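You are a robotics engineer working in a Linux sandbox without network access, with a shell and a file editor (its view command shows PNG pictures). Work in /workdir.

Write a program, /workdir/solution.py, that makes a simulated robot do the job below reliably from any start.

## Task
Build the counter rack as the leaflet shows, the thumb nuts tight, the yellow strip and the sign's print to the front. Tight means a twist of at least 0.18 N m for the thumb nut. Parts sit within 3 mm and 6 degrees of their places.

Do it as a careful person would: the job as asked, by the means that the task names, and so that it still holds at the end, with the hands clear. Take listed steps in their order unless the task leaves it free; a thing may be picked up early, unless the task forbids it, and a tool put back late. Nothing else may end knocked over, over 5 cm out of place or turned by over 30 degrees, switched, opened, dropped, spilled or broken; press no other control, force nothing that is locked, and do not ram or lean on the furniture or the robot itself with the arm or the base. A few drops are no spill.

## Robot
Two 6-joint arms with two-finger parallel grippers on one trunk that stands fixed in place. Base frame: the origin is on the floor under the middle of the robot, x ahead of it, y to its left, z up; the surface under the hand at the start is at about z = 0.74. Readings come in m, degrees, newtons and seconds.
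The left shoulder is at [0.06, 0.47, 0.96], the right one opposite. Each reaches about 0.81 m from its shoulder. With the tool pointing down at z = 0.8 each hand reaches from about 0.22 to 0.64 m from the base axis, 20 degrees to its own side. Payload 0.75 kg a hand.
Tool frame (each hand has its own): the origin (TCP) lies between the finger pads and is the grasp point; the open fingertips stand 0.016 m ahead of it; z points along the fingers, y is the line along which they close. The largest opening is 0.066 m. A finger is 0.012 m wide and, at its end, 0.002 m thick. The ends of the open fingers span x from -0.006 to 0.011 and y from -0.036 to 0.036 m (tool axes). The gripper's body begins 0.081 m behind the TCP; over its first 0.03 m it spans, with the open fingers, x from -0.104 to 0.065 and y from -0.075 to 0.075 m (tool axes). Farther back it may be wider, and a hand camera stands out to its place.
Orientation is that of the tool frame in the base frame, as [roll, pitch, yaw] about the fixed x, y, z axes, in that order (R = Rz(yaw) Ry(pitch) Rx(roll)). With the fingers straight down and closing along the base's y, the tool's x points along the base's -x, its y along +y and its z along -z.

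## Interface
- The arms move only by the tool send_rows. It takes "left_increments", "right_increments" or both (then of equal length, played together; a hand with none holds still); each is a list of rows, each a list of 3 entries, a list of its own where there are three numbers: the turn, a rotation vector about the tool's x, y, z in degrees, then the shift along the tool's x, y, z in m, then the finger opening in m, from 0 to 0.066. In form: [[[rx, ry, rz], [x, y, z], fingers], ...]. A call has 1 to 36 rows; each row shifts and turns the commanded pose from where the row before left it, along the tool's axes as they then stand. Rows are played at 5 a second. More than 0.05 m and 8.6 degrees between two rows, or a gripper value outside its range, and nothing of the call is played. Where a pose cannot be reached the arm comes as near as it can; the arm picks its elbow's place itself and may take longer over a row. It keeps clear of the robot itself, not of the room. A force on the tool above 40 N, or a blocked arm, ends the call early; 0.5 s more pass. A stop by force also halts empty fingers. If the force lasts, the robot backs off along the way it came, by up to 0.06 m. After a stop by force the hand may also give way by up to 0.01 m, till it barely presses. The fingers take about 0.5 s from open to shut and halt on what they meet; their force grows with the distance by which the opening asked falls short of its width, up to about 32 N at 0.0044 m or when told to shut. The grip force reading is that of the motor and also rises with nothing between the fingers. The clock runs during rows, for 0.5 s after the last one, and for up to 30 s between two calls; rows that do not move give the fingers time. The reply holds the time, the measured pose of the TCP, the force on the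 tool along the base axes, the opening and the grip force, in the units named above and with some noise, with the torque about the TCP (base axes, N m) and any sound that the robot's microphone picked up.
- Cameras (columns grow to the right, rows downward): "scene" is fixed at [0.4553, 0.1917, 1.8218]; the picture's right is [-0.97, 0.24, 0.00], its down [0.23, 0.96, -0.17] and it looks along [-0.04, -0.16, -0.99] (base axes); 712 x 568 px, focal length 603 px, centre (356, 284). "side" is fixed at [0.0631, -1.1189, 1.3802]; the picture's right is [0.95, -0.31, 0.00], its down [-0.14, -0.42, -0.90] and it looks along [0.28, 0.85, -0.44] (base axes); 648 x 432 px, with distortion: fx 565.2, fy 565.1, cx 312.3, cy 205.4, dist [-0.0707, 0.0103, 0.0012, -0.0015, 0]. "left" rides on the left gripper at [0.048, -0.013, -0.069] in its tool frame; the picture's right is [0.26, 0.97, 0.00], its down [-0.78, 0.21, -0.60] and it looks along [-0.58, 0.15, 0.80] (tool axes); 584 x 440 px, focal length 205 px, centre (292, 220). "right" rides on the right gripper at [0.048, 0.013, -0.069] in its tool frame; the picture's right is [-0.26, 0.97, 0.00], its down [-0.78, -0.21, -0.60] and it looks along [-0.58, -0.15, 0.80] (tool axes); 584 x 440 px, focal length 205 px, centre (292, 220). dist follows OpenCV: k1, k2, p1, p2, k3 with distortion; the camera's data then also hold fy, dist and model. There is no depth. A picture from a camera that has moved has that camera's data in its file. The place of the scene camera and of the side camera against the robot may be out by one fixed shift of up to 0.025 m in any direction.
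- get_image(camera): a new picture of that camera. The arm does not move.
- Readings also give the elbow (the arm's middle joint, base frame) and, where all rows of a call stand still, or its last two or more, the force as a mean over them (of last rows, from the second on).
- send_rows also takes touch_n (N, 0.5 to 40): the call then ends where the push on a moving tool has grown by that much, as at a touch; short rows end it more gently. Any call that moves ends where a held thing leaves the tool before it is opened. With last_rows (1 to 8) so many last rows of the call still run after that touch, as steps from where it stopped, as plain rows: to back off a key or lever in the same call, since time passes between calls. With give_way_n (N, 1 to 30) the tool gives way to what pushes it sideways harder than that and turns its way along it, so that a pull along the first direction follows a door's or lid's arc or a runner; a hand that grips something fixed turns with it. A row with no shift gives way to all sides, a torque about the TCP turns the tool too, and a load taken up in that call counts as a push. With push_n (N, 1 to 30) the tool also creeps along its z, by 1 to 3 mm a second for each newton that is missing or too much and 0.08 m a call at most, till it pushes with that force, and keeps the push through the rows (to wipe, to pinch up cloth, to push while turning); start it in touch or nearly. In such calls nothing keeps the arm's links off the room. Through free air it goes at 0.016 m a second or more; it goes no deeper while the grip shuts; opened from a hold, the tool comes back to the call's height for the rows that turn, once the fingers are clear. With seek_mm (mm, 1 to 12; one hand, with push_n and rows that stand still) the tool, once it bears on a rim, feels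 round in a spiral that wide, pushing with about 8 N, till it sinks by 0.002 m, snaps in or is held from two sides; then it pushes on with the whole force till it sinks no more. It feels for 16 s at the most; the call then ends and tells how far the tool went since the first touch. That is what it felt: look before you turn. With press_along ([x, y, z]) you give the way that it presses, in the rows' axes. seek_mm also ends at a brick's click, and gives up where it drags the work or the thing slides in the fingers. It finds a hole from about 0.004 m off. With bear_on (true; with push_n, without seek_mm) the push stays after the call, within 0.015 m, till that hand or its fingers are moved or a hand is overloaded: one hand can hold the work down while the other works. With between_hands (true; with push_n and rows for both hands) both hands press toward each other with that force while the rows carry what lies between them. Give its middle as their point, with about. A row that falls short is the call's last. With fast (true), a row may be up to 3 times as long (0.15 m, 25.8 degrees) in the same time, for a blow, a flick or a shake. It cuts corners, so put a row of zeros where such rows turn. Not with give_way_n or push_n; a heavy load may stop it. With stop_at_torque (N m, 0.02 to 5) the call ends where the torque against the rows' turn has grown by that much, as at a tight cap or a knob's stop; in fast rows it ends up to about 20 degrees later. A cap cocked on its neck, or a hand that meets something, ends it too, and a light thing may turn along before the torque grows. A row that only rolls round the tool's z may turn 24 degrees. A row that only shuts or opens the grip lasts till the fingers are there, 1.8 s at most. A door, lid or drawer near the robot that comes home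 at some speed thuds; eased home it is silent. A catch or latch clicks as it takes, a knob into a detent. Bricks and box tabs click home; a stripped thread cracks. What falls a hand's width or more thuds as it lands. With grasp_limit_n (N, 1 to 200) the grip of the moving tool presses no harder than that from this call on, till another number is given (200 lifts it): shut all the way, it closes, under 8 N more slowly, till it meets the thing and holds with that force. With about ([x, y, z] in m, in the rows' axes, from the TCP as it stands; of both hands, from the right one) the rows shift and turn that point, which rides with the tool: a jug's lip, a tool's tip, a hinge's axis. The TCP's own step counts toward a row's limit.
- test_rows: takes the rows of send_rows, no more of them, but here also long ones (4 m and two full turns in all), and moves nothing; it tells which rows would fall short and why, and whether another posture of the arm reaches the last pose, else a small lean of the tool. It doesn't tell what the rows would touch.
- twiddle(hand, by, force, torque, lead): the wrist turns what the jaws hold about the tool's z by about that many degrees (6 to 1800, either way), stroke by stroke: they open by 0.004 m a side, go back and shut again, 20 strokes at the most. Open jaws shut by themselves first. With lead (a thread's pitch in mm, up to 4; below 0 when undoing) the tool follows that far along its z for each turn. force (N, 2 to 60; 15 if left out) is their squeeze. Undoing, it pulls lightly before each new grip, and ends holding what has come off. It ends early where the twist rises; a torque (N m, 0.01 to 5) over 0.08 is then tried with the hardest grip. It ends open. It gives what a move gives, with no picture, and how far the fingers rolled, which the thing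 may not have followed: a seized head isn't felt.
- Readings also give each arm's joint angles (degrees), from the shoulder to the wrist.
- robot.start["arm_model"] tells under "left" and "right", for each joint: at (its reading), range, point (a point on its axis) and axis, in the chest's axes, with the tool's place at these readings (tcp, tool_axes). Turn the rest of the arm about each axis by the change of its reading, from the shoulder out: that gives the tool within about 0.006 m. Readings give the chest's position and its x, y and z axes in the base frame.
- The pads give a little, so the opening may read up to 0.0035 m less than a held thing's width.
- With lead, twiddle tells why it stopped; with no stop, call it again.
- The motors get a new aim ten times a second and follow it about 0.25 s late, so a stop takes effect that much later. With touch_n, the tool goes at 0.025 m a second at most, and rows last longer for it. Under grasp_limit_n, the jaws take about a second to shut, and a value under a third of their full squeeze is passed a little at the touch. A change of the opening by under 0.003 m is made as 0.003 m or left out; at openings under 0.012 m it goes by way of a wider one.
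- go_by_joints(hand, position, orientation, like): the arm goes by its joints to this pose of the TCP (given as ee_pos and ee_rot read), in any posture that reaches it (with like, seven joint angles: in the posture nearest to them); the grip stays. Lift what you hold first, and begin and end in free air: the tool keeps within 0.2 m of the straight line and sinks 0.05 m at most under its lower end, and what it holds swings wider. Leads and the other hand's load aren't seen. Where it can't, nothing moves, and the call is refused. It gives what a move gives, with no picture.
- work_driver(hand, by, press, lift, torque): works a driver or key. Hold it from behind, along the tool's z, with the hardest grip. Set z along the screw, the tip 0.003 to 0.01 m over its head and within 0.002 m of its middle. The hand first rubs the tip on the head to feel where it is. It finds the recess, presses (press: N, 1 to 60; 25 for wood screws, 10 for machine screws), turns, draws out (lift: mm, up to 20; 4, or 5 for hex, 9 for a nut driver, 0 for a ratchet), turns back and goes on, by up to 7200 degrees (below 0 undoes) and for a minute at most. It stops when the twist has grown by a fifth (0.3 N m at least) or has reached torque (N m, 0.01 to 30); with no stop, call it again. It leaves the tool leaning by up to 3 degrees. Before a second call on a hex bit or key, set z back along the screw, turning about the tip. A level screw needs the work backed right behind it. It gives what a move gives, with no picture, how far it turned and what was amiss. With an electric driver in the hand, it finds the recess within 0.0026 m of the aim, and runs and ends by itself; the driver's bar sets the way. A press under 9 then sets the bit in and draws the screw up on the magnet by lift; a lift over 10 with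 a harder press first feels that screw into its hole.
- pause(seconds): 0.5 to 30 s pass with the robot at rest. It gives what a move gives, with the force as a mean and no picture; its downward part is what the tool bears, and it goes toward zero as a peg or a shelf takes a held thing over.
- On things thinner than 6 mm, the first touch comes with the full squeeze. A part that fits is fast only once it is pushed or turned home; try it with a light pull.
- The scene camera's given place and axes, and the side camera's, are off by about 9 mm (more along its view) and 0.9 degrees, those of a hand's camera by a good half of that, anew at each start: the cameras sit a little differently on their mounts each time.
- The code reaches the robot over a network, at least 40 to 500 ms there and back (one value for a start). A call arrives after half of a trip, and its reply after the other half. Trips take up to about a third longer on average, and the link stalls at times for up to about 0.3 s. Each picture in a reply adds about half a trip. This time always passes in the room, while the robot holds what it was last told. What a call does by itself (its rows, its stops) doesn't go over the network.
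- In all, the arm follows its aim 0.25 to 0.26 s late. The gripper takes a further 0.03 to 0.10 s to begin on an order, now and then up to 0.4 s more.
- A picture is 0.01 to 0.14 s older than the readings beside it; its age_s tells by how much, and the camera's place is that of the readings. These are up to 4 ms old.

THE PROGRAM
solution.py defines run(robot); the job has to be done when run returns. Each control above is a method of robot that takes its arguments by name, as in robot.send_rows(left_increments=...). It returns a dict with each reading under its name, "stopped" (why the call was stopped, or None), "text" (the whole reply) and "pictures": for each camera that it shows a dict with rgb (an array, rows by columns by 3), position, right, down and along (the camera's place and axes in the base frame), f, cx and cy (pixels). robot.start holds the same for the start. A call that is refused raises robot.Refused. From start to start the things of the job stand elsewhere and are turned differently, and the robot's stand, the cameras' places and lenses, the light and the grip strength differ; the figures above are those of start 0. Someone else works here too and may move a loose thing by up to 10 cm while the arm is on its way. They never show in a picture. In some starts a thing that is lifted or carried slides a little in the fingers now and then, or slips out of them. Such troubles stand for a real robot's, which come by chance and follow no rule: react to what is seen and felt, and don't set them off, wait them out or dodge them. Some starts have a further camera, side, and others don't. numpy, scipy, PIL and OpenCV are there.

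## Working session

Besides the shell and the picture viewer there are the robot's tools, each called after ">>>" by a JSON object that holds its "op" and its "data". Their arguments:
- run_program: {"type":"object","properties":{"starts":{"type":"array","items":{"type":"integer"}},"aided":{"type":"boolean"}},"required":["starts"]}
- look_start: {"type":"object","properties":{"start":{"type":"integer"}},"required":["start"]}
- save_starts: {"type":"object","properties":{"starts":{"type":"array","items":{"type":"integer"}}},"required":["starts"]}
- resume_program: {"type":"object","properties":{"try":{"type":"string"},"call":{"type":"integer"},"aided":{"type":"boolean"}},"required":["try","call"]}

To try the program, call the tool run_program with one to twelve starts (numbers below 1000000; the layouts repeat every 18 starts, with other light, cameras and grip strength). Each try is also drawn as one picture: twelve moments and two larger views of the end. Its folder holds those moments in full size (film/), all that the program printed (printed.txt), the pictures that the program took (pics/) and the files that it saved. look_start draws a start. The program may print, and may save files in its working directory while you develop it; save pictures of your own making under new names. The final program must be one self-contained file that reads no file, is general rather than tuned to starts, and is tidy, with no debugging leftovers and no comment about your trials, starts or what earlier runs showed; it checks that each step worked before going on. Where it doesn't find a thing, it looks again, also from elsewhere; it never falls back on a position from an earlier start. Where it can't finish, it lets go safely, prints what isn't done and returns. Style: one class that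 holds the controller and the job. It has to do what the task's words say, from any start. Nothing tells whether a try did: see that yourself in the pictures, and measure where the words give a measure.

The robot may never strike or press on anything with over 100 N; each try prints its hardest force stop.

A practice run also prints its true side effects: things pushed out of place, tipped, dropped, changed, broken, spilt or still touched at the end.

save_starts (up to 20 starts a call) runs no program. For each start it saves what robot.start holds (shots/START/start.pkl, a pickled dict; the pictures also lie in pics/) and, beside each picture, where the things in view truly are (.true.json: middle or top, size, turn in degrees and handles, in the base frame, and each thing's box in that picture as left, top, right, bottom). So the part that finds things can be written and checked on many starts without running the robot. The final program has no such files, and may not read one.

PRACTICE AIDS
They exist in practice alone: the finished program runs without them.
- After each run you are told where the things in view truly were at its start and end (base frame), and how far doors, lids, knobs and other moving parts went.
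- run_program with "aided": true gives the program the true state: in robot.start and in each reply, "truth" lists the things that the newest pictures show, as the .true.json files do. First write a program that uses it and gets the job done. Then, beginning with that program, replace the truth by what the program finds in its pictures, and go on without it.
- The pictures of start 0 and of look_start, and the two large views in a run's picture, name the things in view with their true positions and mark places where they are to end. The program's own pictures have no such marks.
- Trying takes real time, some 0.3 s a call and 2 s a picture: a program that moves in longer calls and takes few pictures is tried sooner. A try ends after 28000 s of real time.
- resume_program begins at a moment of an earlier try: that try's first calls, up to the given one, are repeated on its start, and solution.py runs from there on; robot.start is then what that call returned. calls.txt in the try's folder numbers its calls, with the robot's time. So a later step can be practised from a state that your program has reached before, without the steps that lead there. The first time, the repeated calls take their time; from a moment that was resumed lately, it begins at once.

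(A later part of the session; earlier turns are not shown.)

View /workdir/tmp/m0.png

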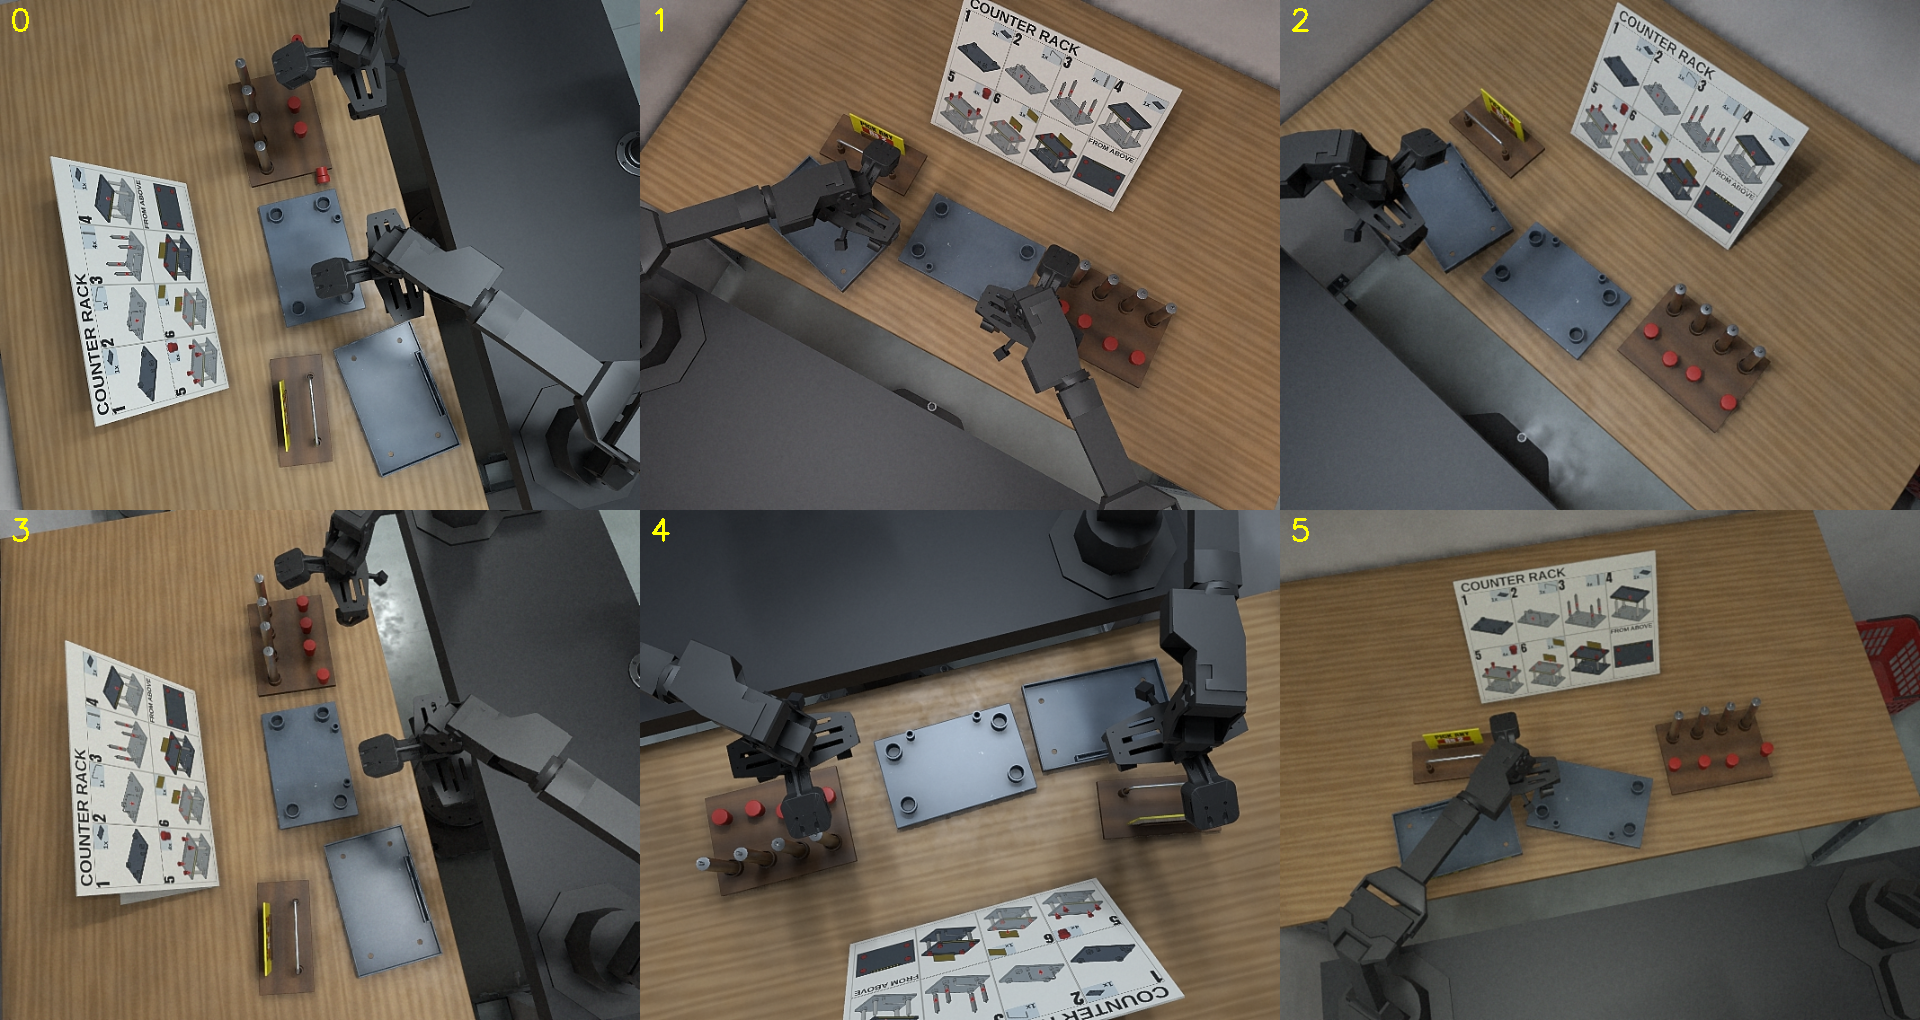

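View /workdir/tmp/m1.png

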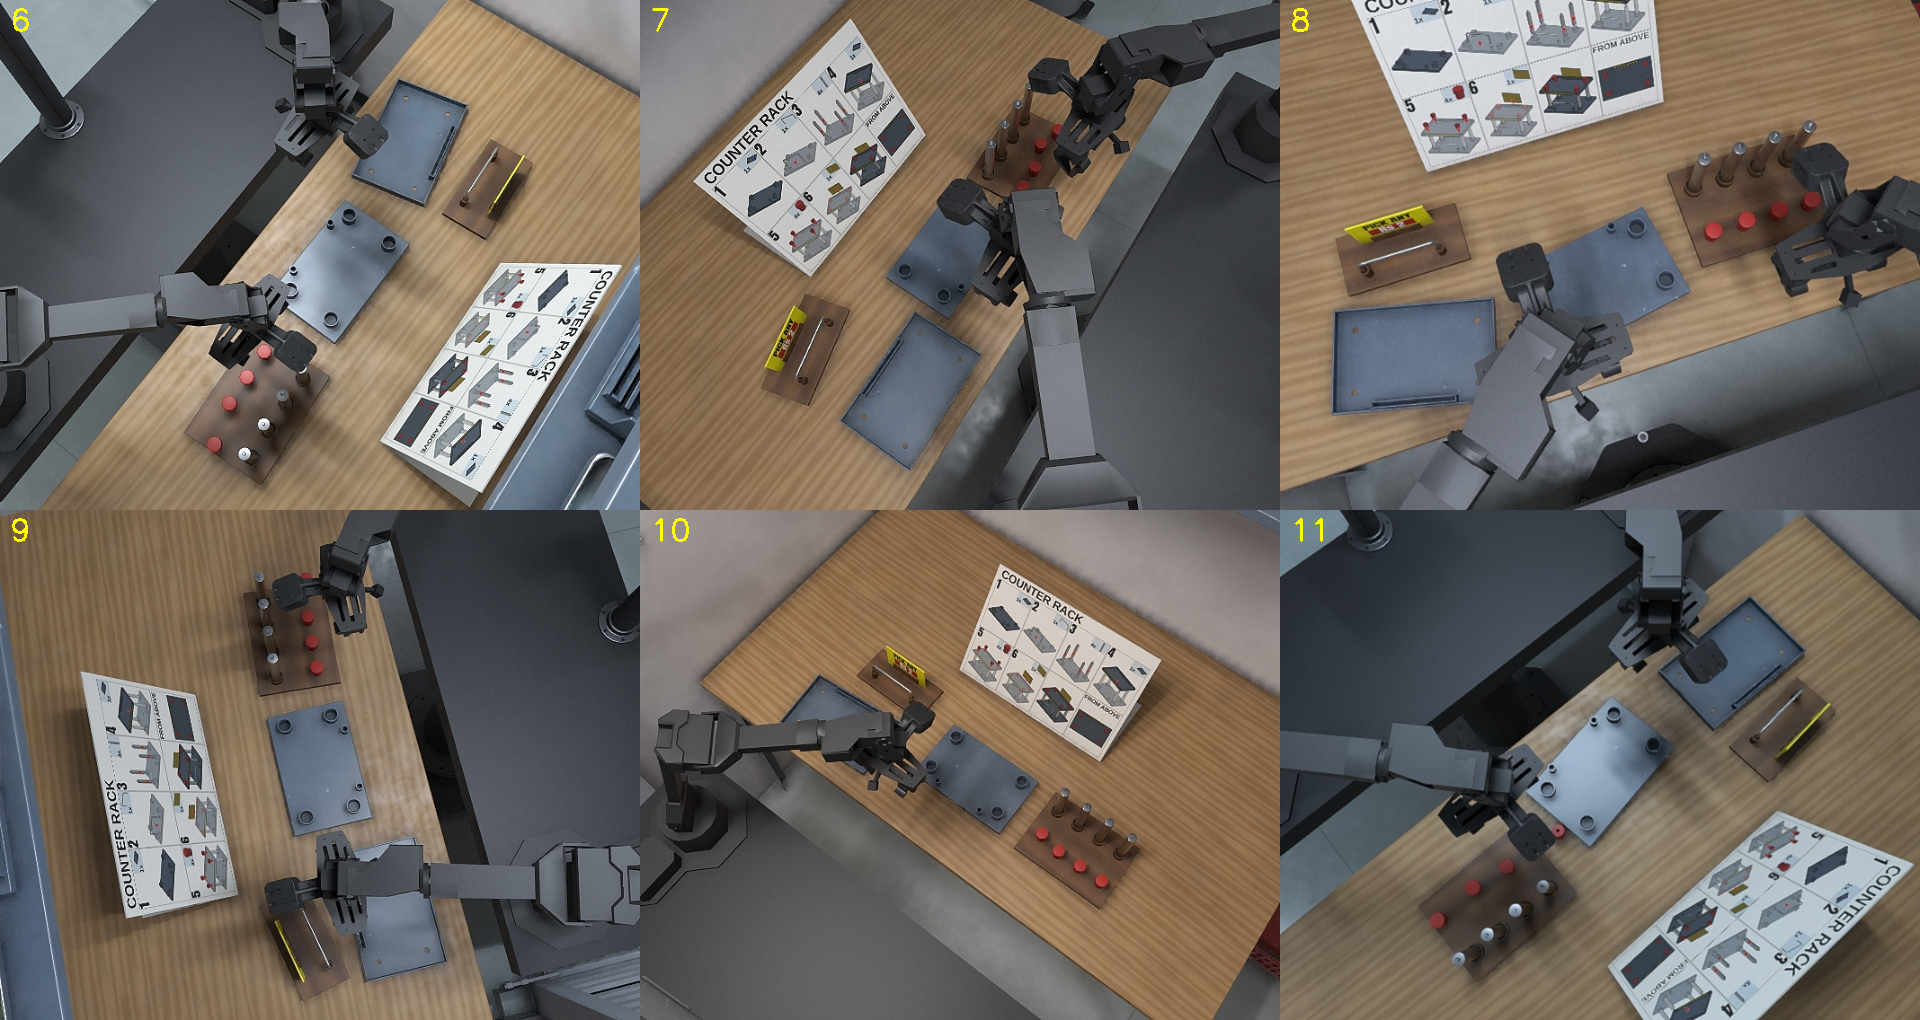

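View /workdir/tmp/m2.png

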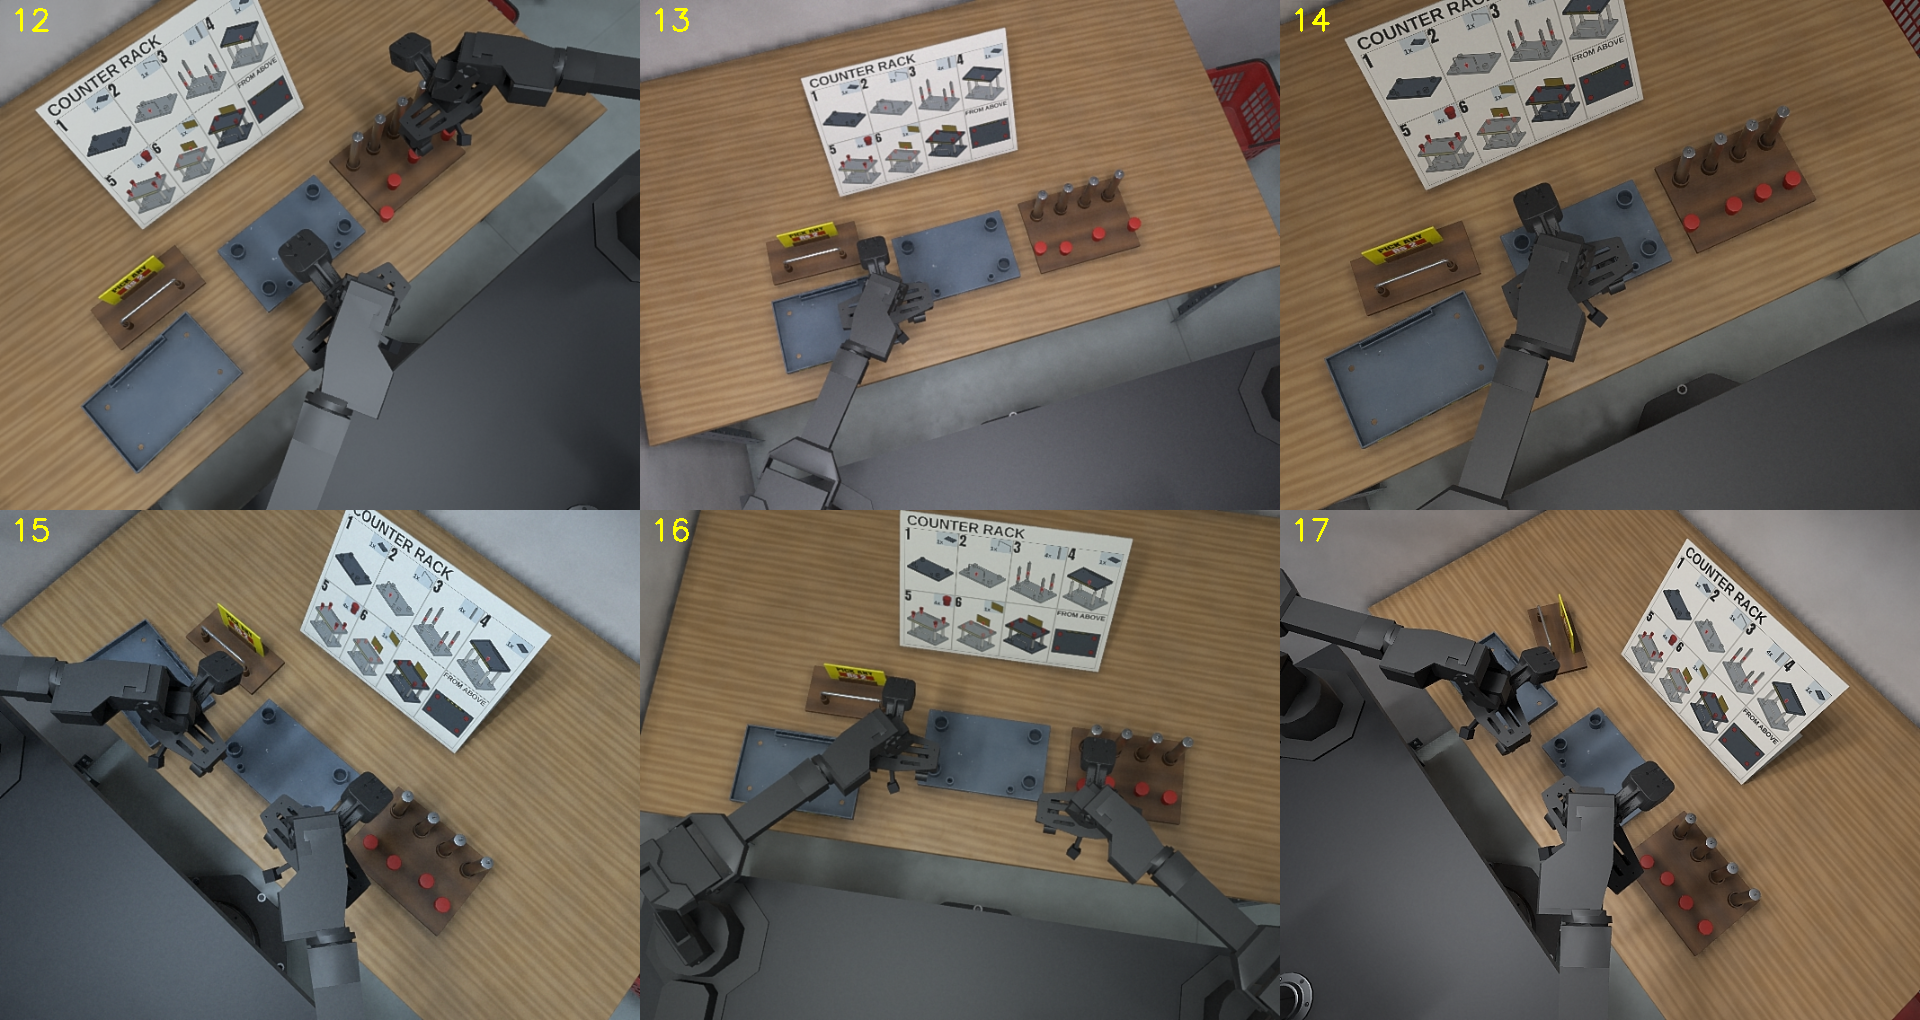

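>>> {"op": "look_start", "data": {"start": 2}}

```text
t: 0.0
left_ee_pos: [0.3154, 0.1618, 1.0828]
left_ee_rot: [179.5, -0.4, 179.9]
left_wrist_force: [-0.5, 1.0, -0.2]
left_wrist_torque: [-0.01, 0.0, -0.05]
left_opening: 0.066
left_gripper_force: 0.1
left_joint angles: [50.4, 8.8, 0.0, 74.4, 0.0, 97.5, 50.2]
left_elbow: [0.1268, 0.3889, 1.247]
right_ee_pos: [0.3214, -0.7229, 1.0354]
right_ee_rot: [178.5, -1.6, 179.9]
right_wrist_force: [0.0, -0.3, -0.2]
right_wrist_torque: [-0.03, -0.02, 0.01]
right_opening: 0.066
right_gripper_force: 0.1
right_joint angles: [-44.0, 2.4, 0.0, 91.8, -0.1, 88.0, -43.9]
right_elbow: [0.112, -0.5199, 1.2571]
chest position: [-0.0, 0.0001, 0.9598]
chest axes: [[1.0, 0.0, 0.0], [0.0, 1.0, 0.0], [0.0, 0.0, 1.0]]
pictures: runs/002_start2/pics/000_scene.png, runs/002_start2/pics/000_right.png, runs/002_start2/pics/000_left.png, runs/002_start2/pics/000_side.png
```

View /workdir/runs/002_start2/pics/000_scene.png

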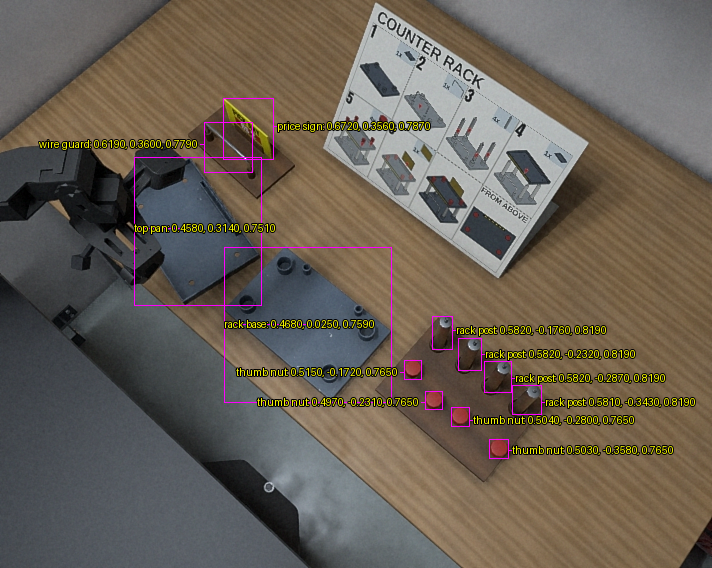

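View /workdir/runs/002_start2/pics/000_side.png

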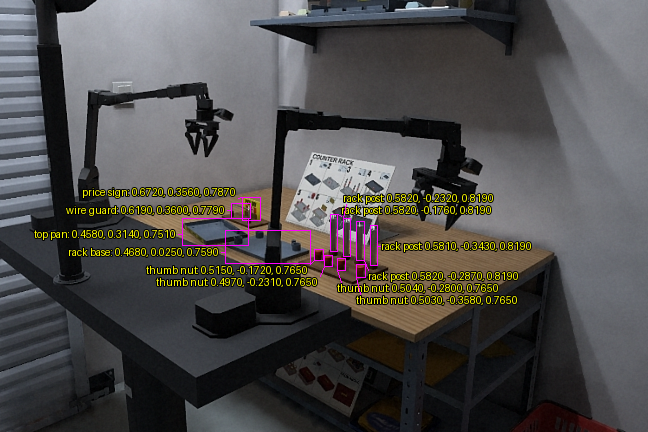

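>>> {"op": "save_starts", "data": {"starts": [18,19,20,21,22,23,24,25,26,36,37,38,1000,1001,1002,1003,5004,77777]}}

```text
shots/18: start.pkl, pics/000_scene.true.json, pics/000_right.true.json, pics/000_left.true.json, pics/000_side.true.json
shots/19: start.pkl, pics/000_scene.true.json, pics/000_right.true.json, pics/000_left.true.json, pics/000_side.true.json
shots/20: start.pkl, pics/000_scene.true.json, pics/000_right.true.json, pics/000_left.true.json, pics/000_side.true.json
shots/21: start.pkl, pics/000_scene.true.json, pics/000_right.true.json, pics/000_left.true.json, pics/000_side.true.json
shots/22: start.pkl, pics/000_scene.true.json, pics/000_right.true.json, pics/000_left.true.json, pics/000_side.true.json
shots/23: start.pkl, pics/000_scene.true.json, pics/000_right.true.json, pics/000_left.true.json, pics/000_side.true.json
shots/24: start.pkl, pics/000_scene.true.json, pics/000_right.true.json, pics/000_left.true.json, pics/000_side.true.json
shots/25: start.pkl, pics/000_scene.true.json, pics/000_right.true.json, pics/000_left.true.json, pics/000_side.true.json
shots/26: start.pkl, pics/000_scene.true.json, pics/000_right.true.json, pics/000_left.true.json, pics/000_side.true.json
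shots/36: start.pkl, pics/000_scene.true.json, pics/000_right.true.json, pics/000_left.true.json, pics/000_side.true.json
shots/37: start.pkl, pics/000_scene.true.json, pics/000_right.true.json, pics/000_left.true.json, pics/000_side.true.json
shots/38: start.pkl, pics/000_scene.true.json, pics/000_right.true.json, pics/000_left.true.json, pics/000_side.true.json
shots/1000: start.pkl, pics/000_scene.true.json, pics/000_right.true.json, pics/000_left.true.json, pics/000_side.true.json
shots/1001: start.pkl, pics/000_scene.true.json, pics/000_right.true.json, pics/000_left.true.json, pics/000_side.true.json
shots/1002: start.pkl, pics/000_scene.true.json, pics/000_right.true.json, pics/000_left.true.json, pics/000_side.true.json
shots/1003: start.pkl, pics/000_scene.true.json, pics/000_right.true.json, pics/000_left.true.json, pics/000_side.true.json
shots/5004: start.pkl, pics/000_scene.true.json, pics/000_right.true.json, pics/000_left.true.json, pics/000_side.true.json
shots/77777: start.pkl, pics/000_scene.true.json, pics/000_right.true.json, pics/000_left.true.json, pics/000_side.true.json
```

```bash
cd /workdir; python3 - <<'E'
import json,glob,pickle,os
for s in sorted(int(x) for x in os.listdir('shots')):
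    T={}
    for f in sorted(glob.glob(f'shots/{s}/pics/*.true.json')):
        for t in json.load(open(f))['things']:
            k=(t['name'],tuple(t['centre']))
            T[k]=t
    d=pickle.load(open(f'shots/{s}/start.pkl','rb'))
    b=[t for t in T.values() if t['name']=='rack base'][0]
    p=[t for t in T.values() if t['name']=='top pan'][0]
    n=[t['tilt'] for t in T.values() if t['name']=='thumb nut']
    P=d['pictures']
    print(s,s%18,b['centre'],b['yaw'],p['centre'],p['yaw'],n,P['scene']['position'],P['scene']['f'],P['left']['f'],P['right']['f'],P['left']['rgb'].shape,'side' in P, [k for k in P['scene'] if k not in('position','right','down','along','f','cx','cy','age_s','rgb')],[k for k in P['left'] if k not in('position','right','down','along','f','cx','cy','age_s','rgb')], d['arm_model']['left']['point'][1])
E
```

```text
0 0 [0.438, 0.03, 0.759] -90.0 [0.345, 0.331, 0.751] 97.0 [106, 0, 0, 180] [0.4553 0.1917 1.8218] 603.4 205.1 205.1 (440, 584, 3) True [] [] [0.06, 0.47, 0.0]
1 1 [0.488, 0.03, 0.759] -90.0 [0.409, 0.32, 0.751] -104.0 [0, 0, 0, 0] [ 0.1478 -0.116   2.1019] 780.3 205.1 205.1 (440, 584, 3) True [] [] [0.06, 0.47, 0.0]
2 2 [0.468, 0.025, 0.759] 90.0 [0.458, 0.314, 0.751] -104.0 [0, 0, 0, 0] [ 0.2251 -0.2903  1.9159] 701.1 205.1 205.1 (440, 584, 3) True [] [] [0.06, 0.47, 0.0]
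3 3 [0.488, 0.03, 0.759] -90.0 [0.4, 0.32, 0.751] 94.0 [0, 0, 0, 0] [0.5166 0.3268 1.7415] 556.5 205.1 205.1 (440, 584, 3) True [] [] [0.06, 0.47, 0.0]
4 4 [0.355, 0.11, 0.759] -88.0 [0.331, 0.383, 0.751] -93.0 [0, 0, 0, 0] [0.5609 0.0748 1.7633] 647.2 205.1 205.1 (440, 584, 3) True [] [] [0.06, 0.47, 0.0]
5 5 [0.419, 0.039, 0.759] -113.0 [0.402, 0.333, 0.751] -85.0 [0, 0, 0, 0] [-0.0279  0.115   2.2158] 780.3 205.1 205.1 (440, 584, 3) True [] [] [0.06, 0.47, 0.0]
6 6 [0.404, 0.093, 0.759] -91.0 [0.359, 0.409, 0.751] -79.0 [0, 0, 0, 0] [ 0.6247 -0.275   2.0921] 780.3 205.1 205.1 (440, 584, 3) True [] [] [0.06, 0.47, 0.0]
7 7 [0.488, 0.08, 0.759] -90.0 [0.391, 0.353, 0.751] -89.0 [0, 0, 0, 0] [0.2619 0.374  1.7145] 532.7 205.1 205.1 (440, 584, 3) True [] [] [0.06, 0.47, 0.0]
8 8 [0.479, 0.029, 0.759] 100.0 [0.459, 0.332, 0.751] 77.0 [0, 0, 0, 0] [0.2739 0.099  1.7754] 724.6 205.1 205.1 (440, 584, 3) True [] [] [0.06, 0.47, 0.0]
9 9 [0.438, 0.13, 0.759] -90.0 [0.366, 0.434, 0.751] -90.0 [0, 0, 0, 0] [0.4859 0.3731 2.1264] 764.3 205.1 205.1 (440, 584, 3) True [] [] [0.06, 0.47, 0.0]
10 10 [0.538, 0.08, 0.759] -90.0 [0.454, 0.426, 0.751] -85.0 [0, 0, 0, 0] [ 0.0088 -0.2554  2.2924] 780.3 205.1 205.1 (440, 584, 3) True [] [] [0.06, 0.47, 0.0]
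11 11 [0.427, 0.042, 0.759] -81.0 [0.43, 0.382, 0.751] -90.0 [180, 0, 0, 0] [ 0.6099 -0.1025  1.7803] 623.0 205.1 205.1 (440, 584, 3) True [] [] [0.06, 0.47, 0.0]
12 12 [0.488, 0.03, 0.759] -90.0 [0.423, 0.391, 0.751] -86.0 [0, 0, 0, 0] [0.233  0.2016 1.7952] 595.8 205.1 205.1 (440, 584, 3) True [] [] [0.06, 0.47, 0.0]
13 13 [0.538, 0.08, 0.759] -90.0 [0.472, 0.362, 0.751] -90.0 [0, 0, 0, 0] [0.1094 0.1967 2.223 ] 780.3 205.1 205.1 (440, 584, 3) True [] [] [0.06, 0.47, 0.0]
14 14 [0.488, 0.13, 0.759] -90.0 [0.421, 0.465, 0.751] -87.0 [0, 0, 0, 0] [0.1975 0.2368 1.9334] 780.3 205.1 205.1 (440, 584, 3) True [] [] [0.06, 0.47, 0.0]
15 15 [0.459, 0.051, 0.759] -90.0 [0.4, 0.39, 0.751] -98.0 [0, 0, 0, 0] [ 0.2767 -0.202   1.7648] 586.8 205.1 205.1 (440, 584, 3) True [] [] [0.06, 0.47, 0.0]
16 16 [0.488, 0.03, 0.759] -90.0 [0.401, 0.394, 0.751] -91.0 [0, 0, 0, 0] [0.1241 0.0209 2.1271] 780.3 205.1 205.1 (440, 584, 3) True [] [] [0.06, 0.47, 0.0]
17 17 [0.488, 0.03, 0.759] -90.0 [0.416, 0.344, 0.751] -88.0 [0, 0, 0, 0] [ 0.2525 -0.2329  1.7275] 515.7 205.1 205.1 (440, 584, 3) True [] [] [0.06, 0.47, 0.0]
18 0 [0.438, 0.03, 0.759] -90.0 [0.345, 0.331, 0.751] 97.0 [106, 0, 0, 180] [ 0.6971 -0.0067  1.7905] 708.2 205.1 205.1 (440, 584, 3) True [] [] [0.06, 0.47, 0.0]
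19 1 [0.488, 0.03, 0.759] -90.0 [0.409, 0.32, 0.751] -104.0 [0, 0, 0, 0] [0.5199 0.0855 1.8005] 637.1 205.1 205.1 (440, 584, 3) True [] [] [0.06, 0.47, 0.0]
20 2 [0.468, 0.025, 0.759] 90.0 [0.458, 0.314, 0.751] -104.0 [0, 0, 0, 0] [ 0.0171 -0.2054  2.2286] 671.2 205.1 205.1 (440, 584, 3) True [] [] [0.06, 0.47, 0.0]
21 3 [0.488, 0.03, 0.759] -90.0 [0.4, 0.32, 0.751] 94.0 [0, 0, 0, 0] [ 0.279  -0.2473  1.7204] 532.8 205.1 205.1 (440, 584, 3) True [] [] [0.06, 0.47, 0.0]
22 4 [0.355, 0.11, 0.759] -88.0 [0.331, 0.383, 0.751] -93.0 [0, 0, 0, 0] [0.4894 0.3016 1.7555] 517.5 205.1 205.1 (440, 584, 3) True [] [] [0.06, 0.47, 0.0]
23 5 [0.419, 0.039, 0.759] -113.0 [0.402, 0.333, 0.751] -85.0 [0, 0, 0, 0] [ 0.2789 -0.1859  1.7668] 583.7 205.1 205.1 (440, 584, 3) True [] [] [0.06, 0.47, 0.0]
24 6 [0.404, 0.092, 0.759] -91.0 [0.359, 0.409, 0.751] -79.0 [0, 0, 0, 0] [0.2258 0.0549 1.8078] 669.6 205.1 205.1 (440, 584, 3) True [] [] [0.06, 0.47, 0.0]
25 7 [0.488, 0.08, 0.759] -90.0 [0.391, 0.353, 0.751] -89.0 [0, 0, 0, 0] [ 0.1325 -0.1713  2.0647] 780.3 205.1 205.1 (440, 584, 3) True [] [] [0.06, 0.47, 0.0]
26 8 [0.479, 0.029, 0.759] 100.0 [0.459, 0.332, 0.751] 77.0 [0, 0, 0, 0] [ 0.5727 -0.0222  1.9673] 780.3 205.1 205.1 (440, 584, 3) True [] [] [0.06, 0.47, 0.0]
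36 0 [0.438, 0.03, 0.759] -90.0 [0.345, 0.331, 0.751] 97.0 [106, 0, 0, 180] [0.6326 0.2267 1.7844] 645.1 205.1 205.1 (440, 584, 3) True [] [] [0.06, 0.47, 0.0]
37 1 [0.488, 0.03, 0.759] -90.0 [0.409, 0.32, 0.751] -104.0 [0, 0, 0, 0] [0.7069 0.2235 1.7493] 637.3 205.1 205.1 (440, 584, 3) True [] [] [0.06, 0.47, 0.0]
38 2 [0.468, 0.025, 0.759] 90.0 [0.458, 0.314, 0.751] -104.0 [0, 0, 0, 0] [0.3323 0.1258 1.788 ] 655.2 205.1 205.1 (440, 584, 3) True [] [] [0.06, 0.47, 0.0]
1000 10 [0.538, 0.08, 0.759] -90.0 [0.454, 0.426, 0.751] -85.0 [0, 0, 0, 0] [0.1582 0.0557 1.9414] 775.1 205.1 205.1 (440, 584, 3) True [] [] [0.06, 0.47, 0.0]
1001 11 [0.427, 0.042, 0.759] -81.0 [0.43, 0.382, 0.751] -90.0 [180, 0, 0, 0] [ 0.1091 -0.1496  2.1001] 780.3 205.1 205.1 (440, 584, 3) True [] [] [0.06, 0.47, 0.0]
1002 12 [0.488, 0.03, 0.759] -90.0 [0.423, 0.391, 0.751] -86.0 [0, 0, 0, 0] [0.2312 0.2554 1.7849] 547.2 205.1 205.1 (440, 584, 3) True [] [] [0.06, 0.47, 0.0]
1003 13 [0.538, 0.08, 0.759] -90.0 [0.472, 0.362, 0.751] -90.0 [0, 0, 0, 0] [ 0.1975 -0.2758  1.9409] 778.6 205.1 205.1 (440, 584, 3) True [] [] [0.06, 0.47, 0.0]
5004 0 [0.438, 0.03, 0.759] -90.0 [0.345, 0.331, 0.751] 97.0 [106, 0, 0, 180] [ 0.5803 -0.043   1.8209] 708.2 205.1 205.1 (440, 584, 3) True [] [] [0.06, 0.47, 0.0]
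77777 17 [0.488, 0.03, 0.759] -90.0 [0.416, 0.344, 0.751] -88.0 [0, 0, 0, 0] [0.276  0.2147 1.7681] 586.8 205.1 205.1 (440, 584, 3) True [] [] [0.06, 0.47, 0.0]
```

```bash
cd /workdir; mkdir -p dev; cat > dev/xlib.py <<'E'
import time, pickle, os
import numpy as np, cv2
from scipy.spatial.transform import Rotation as Rot
np.set_printoptions(precision=4, suppress=True, linewidth=160)
DOWN=np.diag([-1.,1.,-1.])
def Rz(a): return Rot.from_euler('z',a,degrees=True).as_matrix()
def Ry(a): return Rot.from_euler('y',a,degrees=True).as_matrix()
def Rx(a): return Rot.from_euler('x',a,degrees=True).as_matrix()
class X:
    def __init__(s,robot):
        s.r=robot; s.last=robot.start; s.log=[]
        s.cmd={h:s.pose(h) for h in('left','right')}
        s.grip={h:robot.start[h+'_opening'] for h in('left','right')}
        s.n=0
    def pose(s,h):
        return np.array(s.last[h+'_ee_pos']),Rot.from_euler('xyz',s.last[h+'_ee_rot'],degrees=True).as_matrix()
    def rows(s,h,p,R,g=None,step=0.03,dstep=8,tail=0):
        p0,R0=s.cmd[h]
        g=s.grip[h] if g is None else g
        rv=Rot.from_matrix(R0.T@R).as_rotvec(degrees=True)
        n=int(max(1,np.ceil(np.linalg.norm(p-p0)/step),np.ceil(np.linalg.norm(rv)/dstep)))
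        out=[];Rk=R0
        for k in range(n):
            out.append([list(rv/n),list(Rk.T@(p-p0)/n),g])
            Rk=Rk@Rot.from_rotvec(rv/n,degrees=True).as_matrix()
        out+=[[[0,0,0],[0,0,0],g]]*tail
        s.cmd[h]=(np.array(p,float),R); s.grip[h]=g
        return out
    def go(s,h,p,R,g=None,step=0.03,dstep=8,tail=0,quiet=False,**kw):
        rows=s.rows(h,np.array(p,float),R,g,step,dstep,tail)
        for i in range(0,len(rows),36):
            t=time.time()
            s.last=s.r.send_rows(**{h+'_increments':rows[i:i+36]},**kw)
        pm,Rm=s.pose(h)
        if not quiet:
            print('go',h,np.array(p),'err mm',(pm-p)*1e3,'deg',Rot.from_matrix(Rm@R.T).as_rotvec(degrees=True),'F',s.last[h+'_wrist_force'],'open',s.last[h+'_opening'],s.last[h+'_gripper_force'],'stop',s.last['stopped'],'t',s.last['t'])
        return s.last
    def pic(s,cam,tag=''):
        r=s.r.get_image(camera=cam)
        p=r['pictures'][cam]
        rec=dict(cam=cam,tag=tag,pic=p,read={k:v for k,v in s.last.items() if k not in('pictures','text')},img={k:v for k,v in r.items() if k not in('pictures',)})
        s.log.append(rec)
        return p
    def save(s):
        pickle.dump(s.log,open('log.pkl','wb'))
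E
cat > dev/e1.py <<'E'
def run(robot):
    x=X(robot)
    print(os.getcwd(), os.listdir('.'), os.path.exists('/workdir/dev/xlib.py'))
    print([a for a in dir(robot) if not a.startswith('_')])
    print(robot.start.keys()); print(robot.start.get('truth'))
    r=x.go('right',[0.35,-0.5,1.05],DOWN)
    print(r['text']); print(r.keys(), r['pictures'].keys())
    r=robot.get_image(camera='scene'); print(r.keys(), r['text'])
    for p in ([0.43,0.03,0.95],[0.43,0.03,0.88],[0.40,0.10,0.84],[0.36,0.33,0.92],[0.36,0.33,0.86],[0.30,0.33,0.82],[0.33,0.33,0.9],[0.46,0.33,0.88]):
        x.go('left',p,DOWN); x.pic('left')
    for g in (0.05,0.03,0.02,0.01,0.0):
        x.go('left',p,DOWN,g=g,tail=2); x.pic('left')
    x.go('left',[0.35,0.5,1.05],DOWN,g=0.066)
    x.pic('scene'); x.pic('side')
    for p in ([0.44,-0.25,0.98],[0.40,-0.25,0.93],[0.34,-0.25,0.93],[0.34,-0.13,0.93],[0.35,-0.13,0.82],[0.35,-0.13,0.93],[0.34,-0.42,0.93],[0.34,-0.42,0.81]):
        x.go('right',p,DOWN); x.pic('right')
    x.go('right',[0.35,-0.5,1.05],DOWN)
    x.save()
E
cat dev/xlib.py dev/e1.py > solution.py
```

```text
(no output)
```

>>> {"op": "run_program", "data": {"starts": [0], "aided": true}}

```text
start 0: the program ran to its end; ended at 41 s after 48 calls; force stops 0; side effects: none; picture: runs/004_start0/film.png
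truly, at the start (base frame, m): rack base middle [0.438, 0.03, 0.759], turned -90.0 degrees; top pan middle [0.345, 0.331, 0.751], turned 97.0 degrees; rack post middle [0.483, -0.171, 0.819], turned -90.0 degrees; rack post middle [0.483, -0.227, 0.819], turned -90.0 degrees; rack post middle [0.483, -0.283, 0.819], turned -90.0 degrees; rack post middle [0.483, -0.339, 0.819], turned -90.0 degrees; wire guard middle [0.502, 0.315, 0.779], turned -97.0 degrees; price sign middle [0.554, 0.308, 0.787], turned -97.0 degrees; thumb nut middle [0.377, -0.127, 0.757], turned -148.0 degrees; thumb nut middle [0.398, -0.227, 0.765], turned 90.0 degrees; thumb nut middle [0.398, -0.283, 0.765], turned 90.0 degrees; thumb nut middle [0.359, -0.423, 0.755], turned 85.0 degrees; post board middle [0.438, -0.255, 0.752], turned -90.0 degrees; sign board middle [0.526, 0.312, 0.757], turned -97.0 degrees
truly, at the end (base frame, m): rack base middle [0.438, 0.03, 0.759], turned -90.0 degrees; top pan middle [0.345, 0.331, 0.751], turned 97.0 degrees; rack post middle [0.483, -0.171, 0.819], turned -90.0 degrees; rack post middle [0.483, -0.227, 0.819], turned -90.0 degrees; rack post middle [0.483, -0.283, 0.819], turned -90.0 degrees; rack post middle [0.483, -0.339, 0.819], turned -90.0 degrees; wire guard middle [0.502, 0.315, 0.779], turned -97.0 degrees; price sign middle [0.554, 0.308, 0.787], turned -97.0 degrees; thumb nut middle [0.377, -0.127, 0.757], turned -148.0 degrees; thumb nut middle [0.398, -0.227, 0.765], turned 90.0 degrees; thumb nut middle [0.398, -0.283, 0.765], turned 90.0 degrees; thumb nut middle [0.359, -0.423, 0.755], turned 85.0 degrees; sign board middle [0.526, 0.312, 0.757], turned -97.0 degrees; post board middle [0.438, -0.255, 0.752], turned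 -90.0 degrees
.36 0.33 0.86] err mm [ 1.3 -2.9 10. ] deg [-0.7014 -0.7988 -0.2049] F [1.7, -1.4, 6.5] open 0.066 0.1 stop None t 11.1
go left [0.3  0.33 0.82] err mm [ 2.4 -3.7 -0.5] deg [-0.0997  0.3001 -0.0997] F [7.1, -3.0, -0.4] open 0.066 0.0 stop None t 12.3
go left [0.33 0.33 0.9 ] err mm [-3.3  0.3 -7.7] deg [ 0.201   1.1998 -0.1021] F [0.0, -0.6, -6.8] open 0.066 0.1 stop None t 13.6
go left [0.46 0.33 0.88] err mm [-3.2 -1.5  1.5] deg [-0.5003 -0.1991 -0.2009] F [-10.8, 3.6, -0.8] open 0.066 0.1 stop None t 15.3
go left [0.46 0.33 0.88] err mm [-1.4 -1.3  1.2] deg [-0.7997  0.1021 -0.2993] F [-11.7, 3.5, 0.0] open 0.05 0.2 stop None t 16.7
go left [0.46 0.33 0.88] err mm [-1.2 -1.3  1.3] deg [-0.7001  0.0994  0.1006] F [-4.2, 1.3, 2.0] open 0.0299 0.1 stop None t 18.2
go left [0.46 0.33 0.88] err mm [-1.  -1.4  1.3] deg [-0.7    -0.0006  0.1   ] F [-5.0, 1.9, 1.0] open 0.0201 0.1 stop None t 19.6
go left [0.46 0.33 0.88] err mm [-0.7 -1.3  1.5] deg [-0.7    -0.0006  0.1   ] F [-4.1, 2.5, 1.2] open 0.0099 0.1 stop None t 21.1
go left [0.46 0.33 0.88] err mm [-0.5 -1.3  1.5] deg [-0.7    -0.0006  0.1   ] F [-5.1, 0.5, 0.8] open 0.0 24.6 stop None t 22.6
go left [0.35 0.5  1.05] err mm [  3.1   0.2 -10.6] deg [-1.0999  1.4     0.0134] F [0.5, -0.7, -6.8] open 0.066 0.1 stop None t 25.2
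go right [ 0.44 -0.25  0.98] err mm [-3.  -3.1  3.1] deg [ 0.6     0.1    -0.0005] F [-11.7, -6.5, -4.6] open 0.066 0.1 stop None t 27.9
go right [ 0.4  -0.25  0.93] err mm [ 1.5  0.2 -8. ] deg [-0.3     1.3     0.0034] F [11.5, 7.3, 0.0] open 0.066 0.1 stop None t 29.2
go right [ 0.34 -0.25  0.93] err mm [ 2.3  0.  -4.2] deg [-0.1991  1.0002 -0.0983] F [9.4, 6.9, -0.8] open 0.066 0.1 stop None t 30.3
go right [ 0.34 -0.13  0.93] err mm [ 0.4 -2.4  3.2] deg [ 0.4 -0.  -0. ] F [-7.4, -10.3, -3.1] open 0.066 0.1 stop None t 31.7
go right [ 0.35 -0.13  0.82] err mm [0.6 3.9 5.7] deg [ 0.6996 -0.5006 -0.0969] F [1.4, 2.8, 5.0] open 0.066 0.0 stop None t 33.2
go right [ 0.35 -0.13  0.93] err mm [ -1.8  -1.9 -17.8] deg [-1.1988  1.301  -0.0864] F [-1.9, -1.1, -6.4] open 0.066 0.0 stop None t 34.7
go right [ 0.34 -0.42  0.93] err mm [-1.5  3.2 -1.6] deg [0.5992 0.9005 0.0953] F [10.4, 3.3, 0.7] open 0.066 0.0 stop None t 37.3
go right [ 0.34 -0.42  0.81] err mm [4.5 2.9 6.6] deg [ 0.8994 -0.7008 -0.0945] F [2.7, 0.2, 5.0] open 0.066 0.0 stop None t 38.8
go right [ 0.35 -0.5   1.05] err mm [ -0.8   1.5 -10.4] deg [ 1.3012  1.4988 -0.117 ] F [0.6, 1.8, -6.6] open 0.066 0.0 stop None t 41.2
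```

```bash
cd /workdir; ls runs/004_start0 runs/004_start0/*/ | head -70; head -c 1500 runs/004_start0/printed.txt; echo; grep -v '^\[{' runs/004_start0/printed.txt | cut -c1-600 | sed -n 4,60p; head -20 runs/004_start0/calls.txt | cut -c1-300
```

```text
runs/004_start0:
calls.txt
film
film.png
log.pkl
pics
printed.txt
solution.py

runs/004_start0/film/:
00_0s.png
01_3s.png
02_3s.png
03_10s.png
04_15s.png
05_21s.png
06_21s.png
07_25s.png
08_30s.png
09_37s.png
10_37s.png
11_41s.png

runs/004_start0/pics/:
000_left.json
000_left.png
000_right.json
000_right.png
000_scene.json
000_scene.png
000_side.json
000_side.png
002_scene.json
002_scene.png
004_left.json
004_left.png
006_left.json
006_left.png
008_left.json
008_left.png
011_left.json
011_left.png
013_left.json
013_left.png
015_left.json
015_left.png
017_left.json
017_left.png
020_left.json
020_left.png
022_left.json
022_left.png
024_left.json
024_left.png
026_left.json
026_left.png
029_left.json
029_left.png
031_left.json
031_left.png
033_scene.json
033_scene.png
034_side.json
034_side.png
036_right.json
036_right.png
038_right.json
038_right.png
040_right.json
040_right.png
/workdir/runs/004_start0 ['.link', 'solution.py', 'printed.txt', 'pics'] True
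['Refused', 'start']
dict_keys(['stopped', 'text', 't', 'left_ee_pos', 'left_ee_rot', 'left_wrist_force', 'left_wrist_torque', 'left_opening', 'left_gripper_force', 'left_joint angles', 'left_elbow', 'right_ee_pos', 'right_ee_rot', 'right_wrist_force', 'right_wrist_torque', 'right_opening', 'right_gripper_force', 'right_joint angles', 'right_elbow', 'chest position', 'chest axes', 'truth', 'pictures', 'arm_model'])
[{'name': 'rack base', 'centre': [0.438, 0.03, 0.759], 'size': [0.25, 0.16, 0.038], 'yaw': -90.0, 'tilt': 0, 'foot_top_z': [0.74, 0.778]}, {'name': 'top pan', 'centre': [0.345, 0.331, 0.751], 'size': [0.25, 0.16, 0.022], 'yaw': 97.0, 'tilt': 0, 'foot_top_z': [0.74, 0.762]}, {'name': 'rack post', 'centre': [0.483, -0.171, 0.819], 'size': [0.02, 0.02, 0.138], 'yaw': -90.0, 'tilt': 0, 'foot_top_z': [0.75, 0.888]}, {'name': 'rack post', 'centre': [0.483, -0.227, 0.819], 'size': [0.02, 0.02, 0.138], 'yaw': -90.0, 'tilt': 0, 'foot_top_z': [0.75, 0.888]}, {'name': 'rack post', 'centre': [0.483, -0.283, 0.819], 'size': [0.02, 0.02, 0.138], 'yaw': -90.0, 'tilt': 0, 'foot_top_z': [0.75, 0.888]}, {'name': 'rack post', 'centre': [0.483, -0.339, 0.819], 'size': [0.02, 0.02, 0.138], 'yaw': -90.0, 'tilt': 0, 'foot_top_z': [0.75, 0.888]}, {'name': 'wire guard', 'centre': [0.502, 0.315, 0.779], 'size': [0.126, 0.006, 0.058], 'yaw': -97.0, 'tilt': 0, 'foot_top_z': [0.75, 0.808]}, {'name': 'price sign', 'ce
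go right [ 0.35 -0.5   1.05] err mm [-4.3  0.9 -5.6] deg [0.6995 0.6006 0.0963] F [-4.7, 1.2, -5.9] open 0.066 0.1 stop None t 3.0
t: 3.0
left_ee_pos: [0.3324, 0.1215, 1.0025]
left_ee_rot: [179.5, -0.4, 180.0]
left_wrist_force: [0.3, -0.6, 1.0]
left_wrist_torque: [0.14, 0.05, -0.02]
left_opening: 0.066
left_gripper_force: 0.1
left_joint angles: [52.0, 17.3, 0.0, 77.8, 0.1, 85.6, 51.9]
left_elbow: [0.1502, 0.355, 1.2289]
right_ee_pos: [0.3457, -0.4991, 1.0444]
right_ee_rot: [179.3, -0.6, -179.9]
right_wrist_force: [-4.7, 1.2, -5.9]
right_wrist_torque: [-0.07, -0.29, -0.01]
right_opening: 0.066
right_gripper_force: 0.1
right_joint angles: [-6.3, -13.0, 0.0, 107.2, 0.6, 86.5, -6.4]
right_elbow: [0.0501, -0.469, 1.266]
right joints allow a turn about the tool's z of: [180.0, -160.0]
chest position: [-0.0, -0.0001, 0.9599]
chest axes: [[1.0, 0.0, 0.0], [0.0, 1.0, 0.0], [0.0, 0.0, 1.0]]
dict_keys(['stopped', 'text', 't', 'left_ee_pos', 'left_ee_rot', 'left_wrist_force', 'left_wrist_torque', 'left_opening', 'left_gripper_force', 'left_joint angles', 'left_elbow', 'right_ee_pos', 'right_ee_rot', 'right_wrist_force', 'right_wrist_torque', 'right_opening', 'right_gripper_force', 'right_joint angles', 'right_elbow', "right joints allow a turn about the tool's z of", 'chest position', 'chest axes', 'truth', 'pictures']) dict_keys([])
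dict_keys(['stopped', 'text', 'taken', 'truth', 'pictures']) taken
go left [0.43 0.03 0.95] err mm [-3.6 -1.2  1.6] deg [-0.0001 -0.1    -0.1   ] F [-10.3, 12.9, -2.5] open 0.066 0.1 stop None t 4.6
go left [0.43 0.03 0.88] err mm [ -4.1   0.1 -20.7] deg [ 1.8011  1.3983 -0.122 ] F [19.0, -23.7, -0.6] open 0.066 0.0 stop None t 5.9
go left [0.4  0.1  0.84] err mm [ -4.5   1.2 -14.5] deg [ 1.4009  1.0987 -0.1134] F [10.3, -12.4, -2.8] open 0.066 0.1 stop None t 7.3
go left [0.36 0.33 0.92] err mm [ 1.  -4.4 -4.3] deg [-0.0993  0.4002 -0.1997] F [10.0, -4.5, -2.4] open 0.066 0.1 stop None t 9.8
go left [0.36 0.33 0.86] err mm [ 1.3 -2.9 10. ] deg [-0.7014 -0.7988 -0.2049] F [1.7, -1.4, 6.5] open 0.066 0.1 stop None t 11.1
go left [0.3  0.33 0.82] err mm [ 2.4 -3.7 -0.5] deg [-0.0997  0.3001 -0.0997] F [7.1, -3.0, -0.4] open 0.066 0.0 stop None t 12.3
go left [0.33 0.33 0.9 ] err mm [-3.3  0.3 -7.7] deg [ 0.201   1.1998 -0.1021] F [0.0, -0.6, -6.8] open 0.066 0.1 stop None t 13.6
go left [0.46 0.33 0.88] err mm [-3.2 -1.5  1.5] deg [-0.5003 -0.1991 -0.2009] F [-10.8, 3.6, -0.8] open 0.066 0.1 stop None t 15.3
go left [0.46 0.33 0.88] err mm [-1.4 -1.3  1.2] deg [-0.7997  0.1021 -0.2993] F [-11.7, 3.5, 0.0] open 0.05 0.2 stop None t 16.7
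go left [0.46 0.33 0.88] err mm [-1.2 -1.3  1.3] deg [-0.7001  0.0994  0.1006] F [-4.2, 1.3, 2.0] open 0.0299 0.1 stop None t 18.2
go left [0.46 0.33 0.88] err mm [-1.  -1.4  1.3] deg [-0.7    -0.0006  0.1   ] F [-5.0, 1.9, 1.0] open 0.0201 0.1 stop None t 19.6
go left [0.46 0.33 0.88] err mm [-0.7 -1.3  1.5] deg [-0.7    -0.0006  0.1   ] F [-4.1, 2.5, 1.2] open 0.0099 0.1 stop None t 21.1
go left [0.46 0.33 0.88] err mm [-0.5 -1.3  1.5] deg [-0.7    -0.0006  0.1   ] F [-5.1, 0.5, 0.8] open 0.0 24.6 stop None t 22.6
go left [0.35 0.5  1.05] err mm [  3.1   0.2 -10.6] deg [-1.0999  1.4     0.0134] F [0.5, -0.7, -6.8] open 0.066 0.1 stop None t 25.2
go right [ 0.44 -0.25  0.98] err mm [-3.  -3.1  3.1] deg [ 0.6     0.1    -0.0005] F [-11.7, -6.5, -4.6] open 0.066 0.1 stop None t 27.9
go right [ 0.4  -0.25  0.93] err mm [ 1.5  0.2 -8. ] deg [-0.3     1.3     0.0034] F [11.5, 7.3, 0.0] open 0.066 0.1 stop None t 29.2
go right [ 0.34 -0.25  0.93] err mm [ 2.3  0.  -4.2] deg [-0.1991  1.0002 -0.0983] F [9.4, 6.9, -0.8] open 0.066 0.1 stop None t 30.3
go right [ 0.34 -0.13  0.93] err mm [ 0.4 -2.4  3.2] deg [ 0.4 -0.  -0. ] F [-7.4, -10.3, -3.1] open 0.066 0.1 stop None t 31.7
go right [ 0.35 -0.13  0.82] err mm [0.6 3.9 5.7] deg [ 0.6996 -0.5006 -0.0969] F [1.4, 2.8, 5.0] open 0.066 0.0 stop None t 33.2
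go right [ 0.35 -0.13  0.93] err mm [ -1.8  -1.9 -17.8] deg [-1.1988  1.301  -0.0864] F [-1.9, -1.1, -6.4] open 0.066 0.0 stop None t 34.7
go right [ 0.34 -0.42  0.93] err mm [-1.5  3.2 -1.6] deg [0.5992 0.9005 0.0953] F [10.4, 3.3, 0.7] open 0.066 0.0 stop None t 37.3
go right [ 0.34 -0.42  0.81] err mm [4.5 2.9 6.6] deg [ 0.8994 -0.7008 -0.0945] F [2.7, 0.2, 5.0] open 0.066 0.0 stop None t 38.8
go right [ 0.35 -0.5   1.05] err mm [ -0.8   1.5 -10.4] deg [ 1.3012  1.4988 -0.117 ] F [0.6, 1.8, -6.6] open 0.066 0.0 stop None t 41.2
1 3.0 s send_rows
2 3.0 s get_image
3 4.6 s send_rows
4 4.7 s get_image
5 5.9 s send_rows
6 6.0 s get_image
7 7.3 s send_rows
8 7.4 s get_image
9 9.8 s send_rows
10 9.9 s get_image
11 11.1 s send_rows
12 11.2 s get_image
13 12.3 s send_rows
14 12.4 s get_image
15 13.6 s send_rows
16 13.7 s get_image
17 15.3 s send_rows
18 15.3 s get_image
19 16.7 s send_rows
20 16.8 s get_image
```

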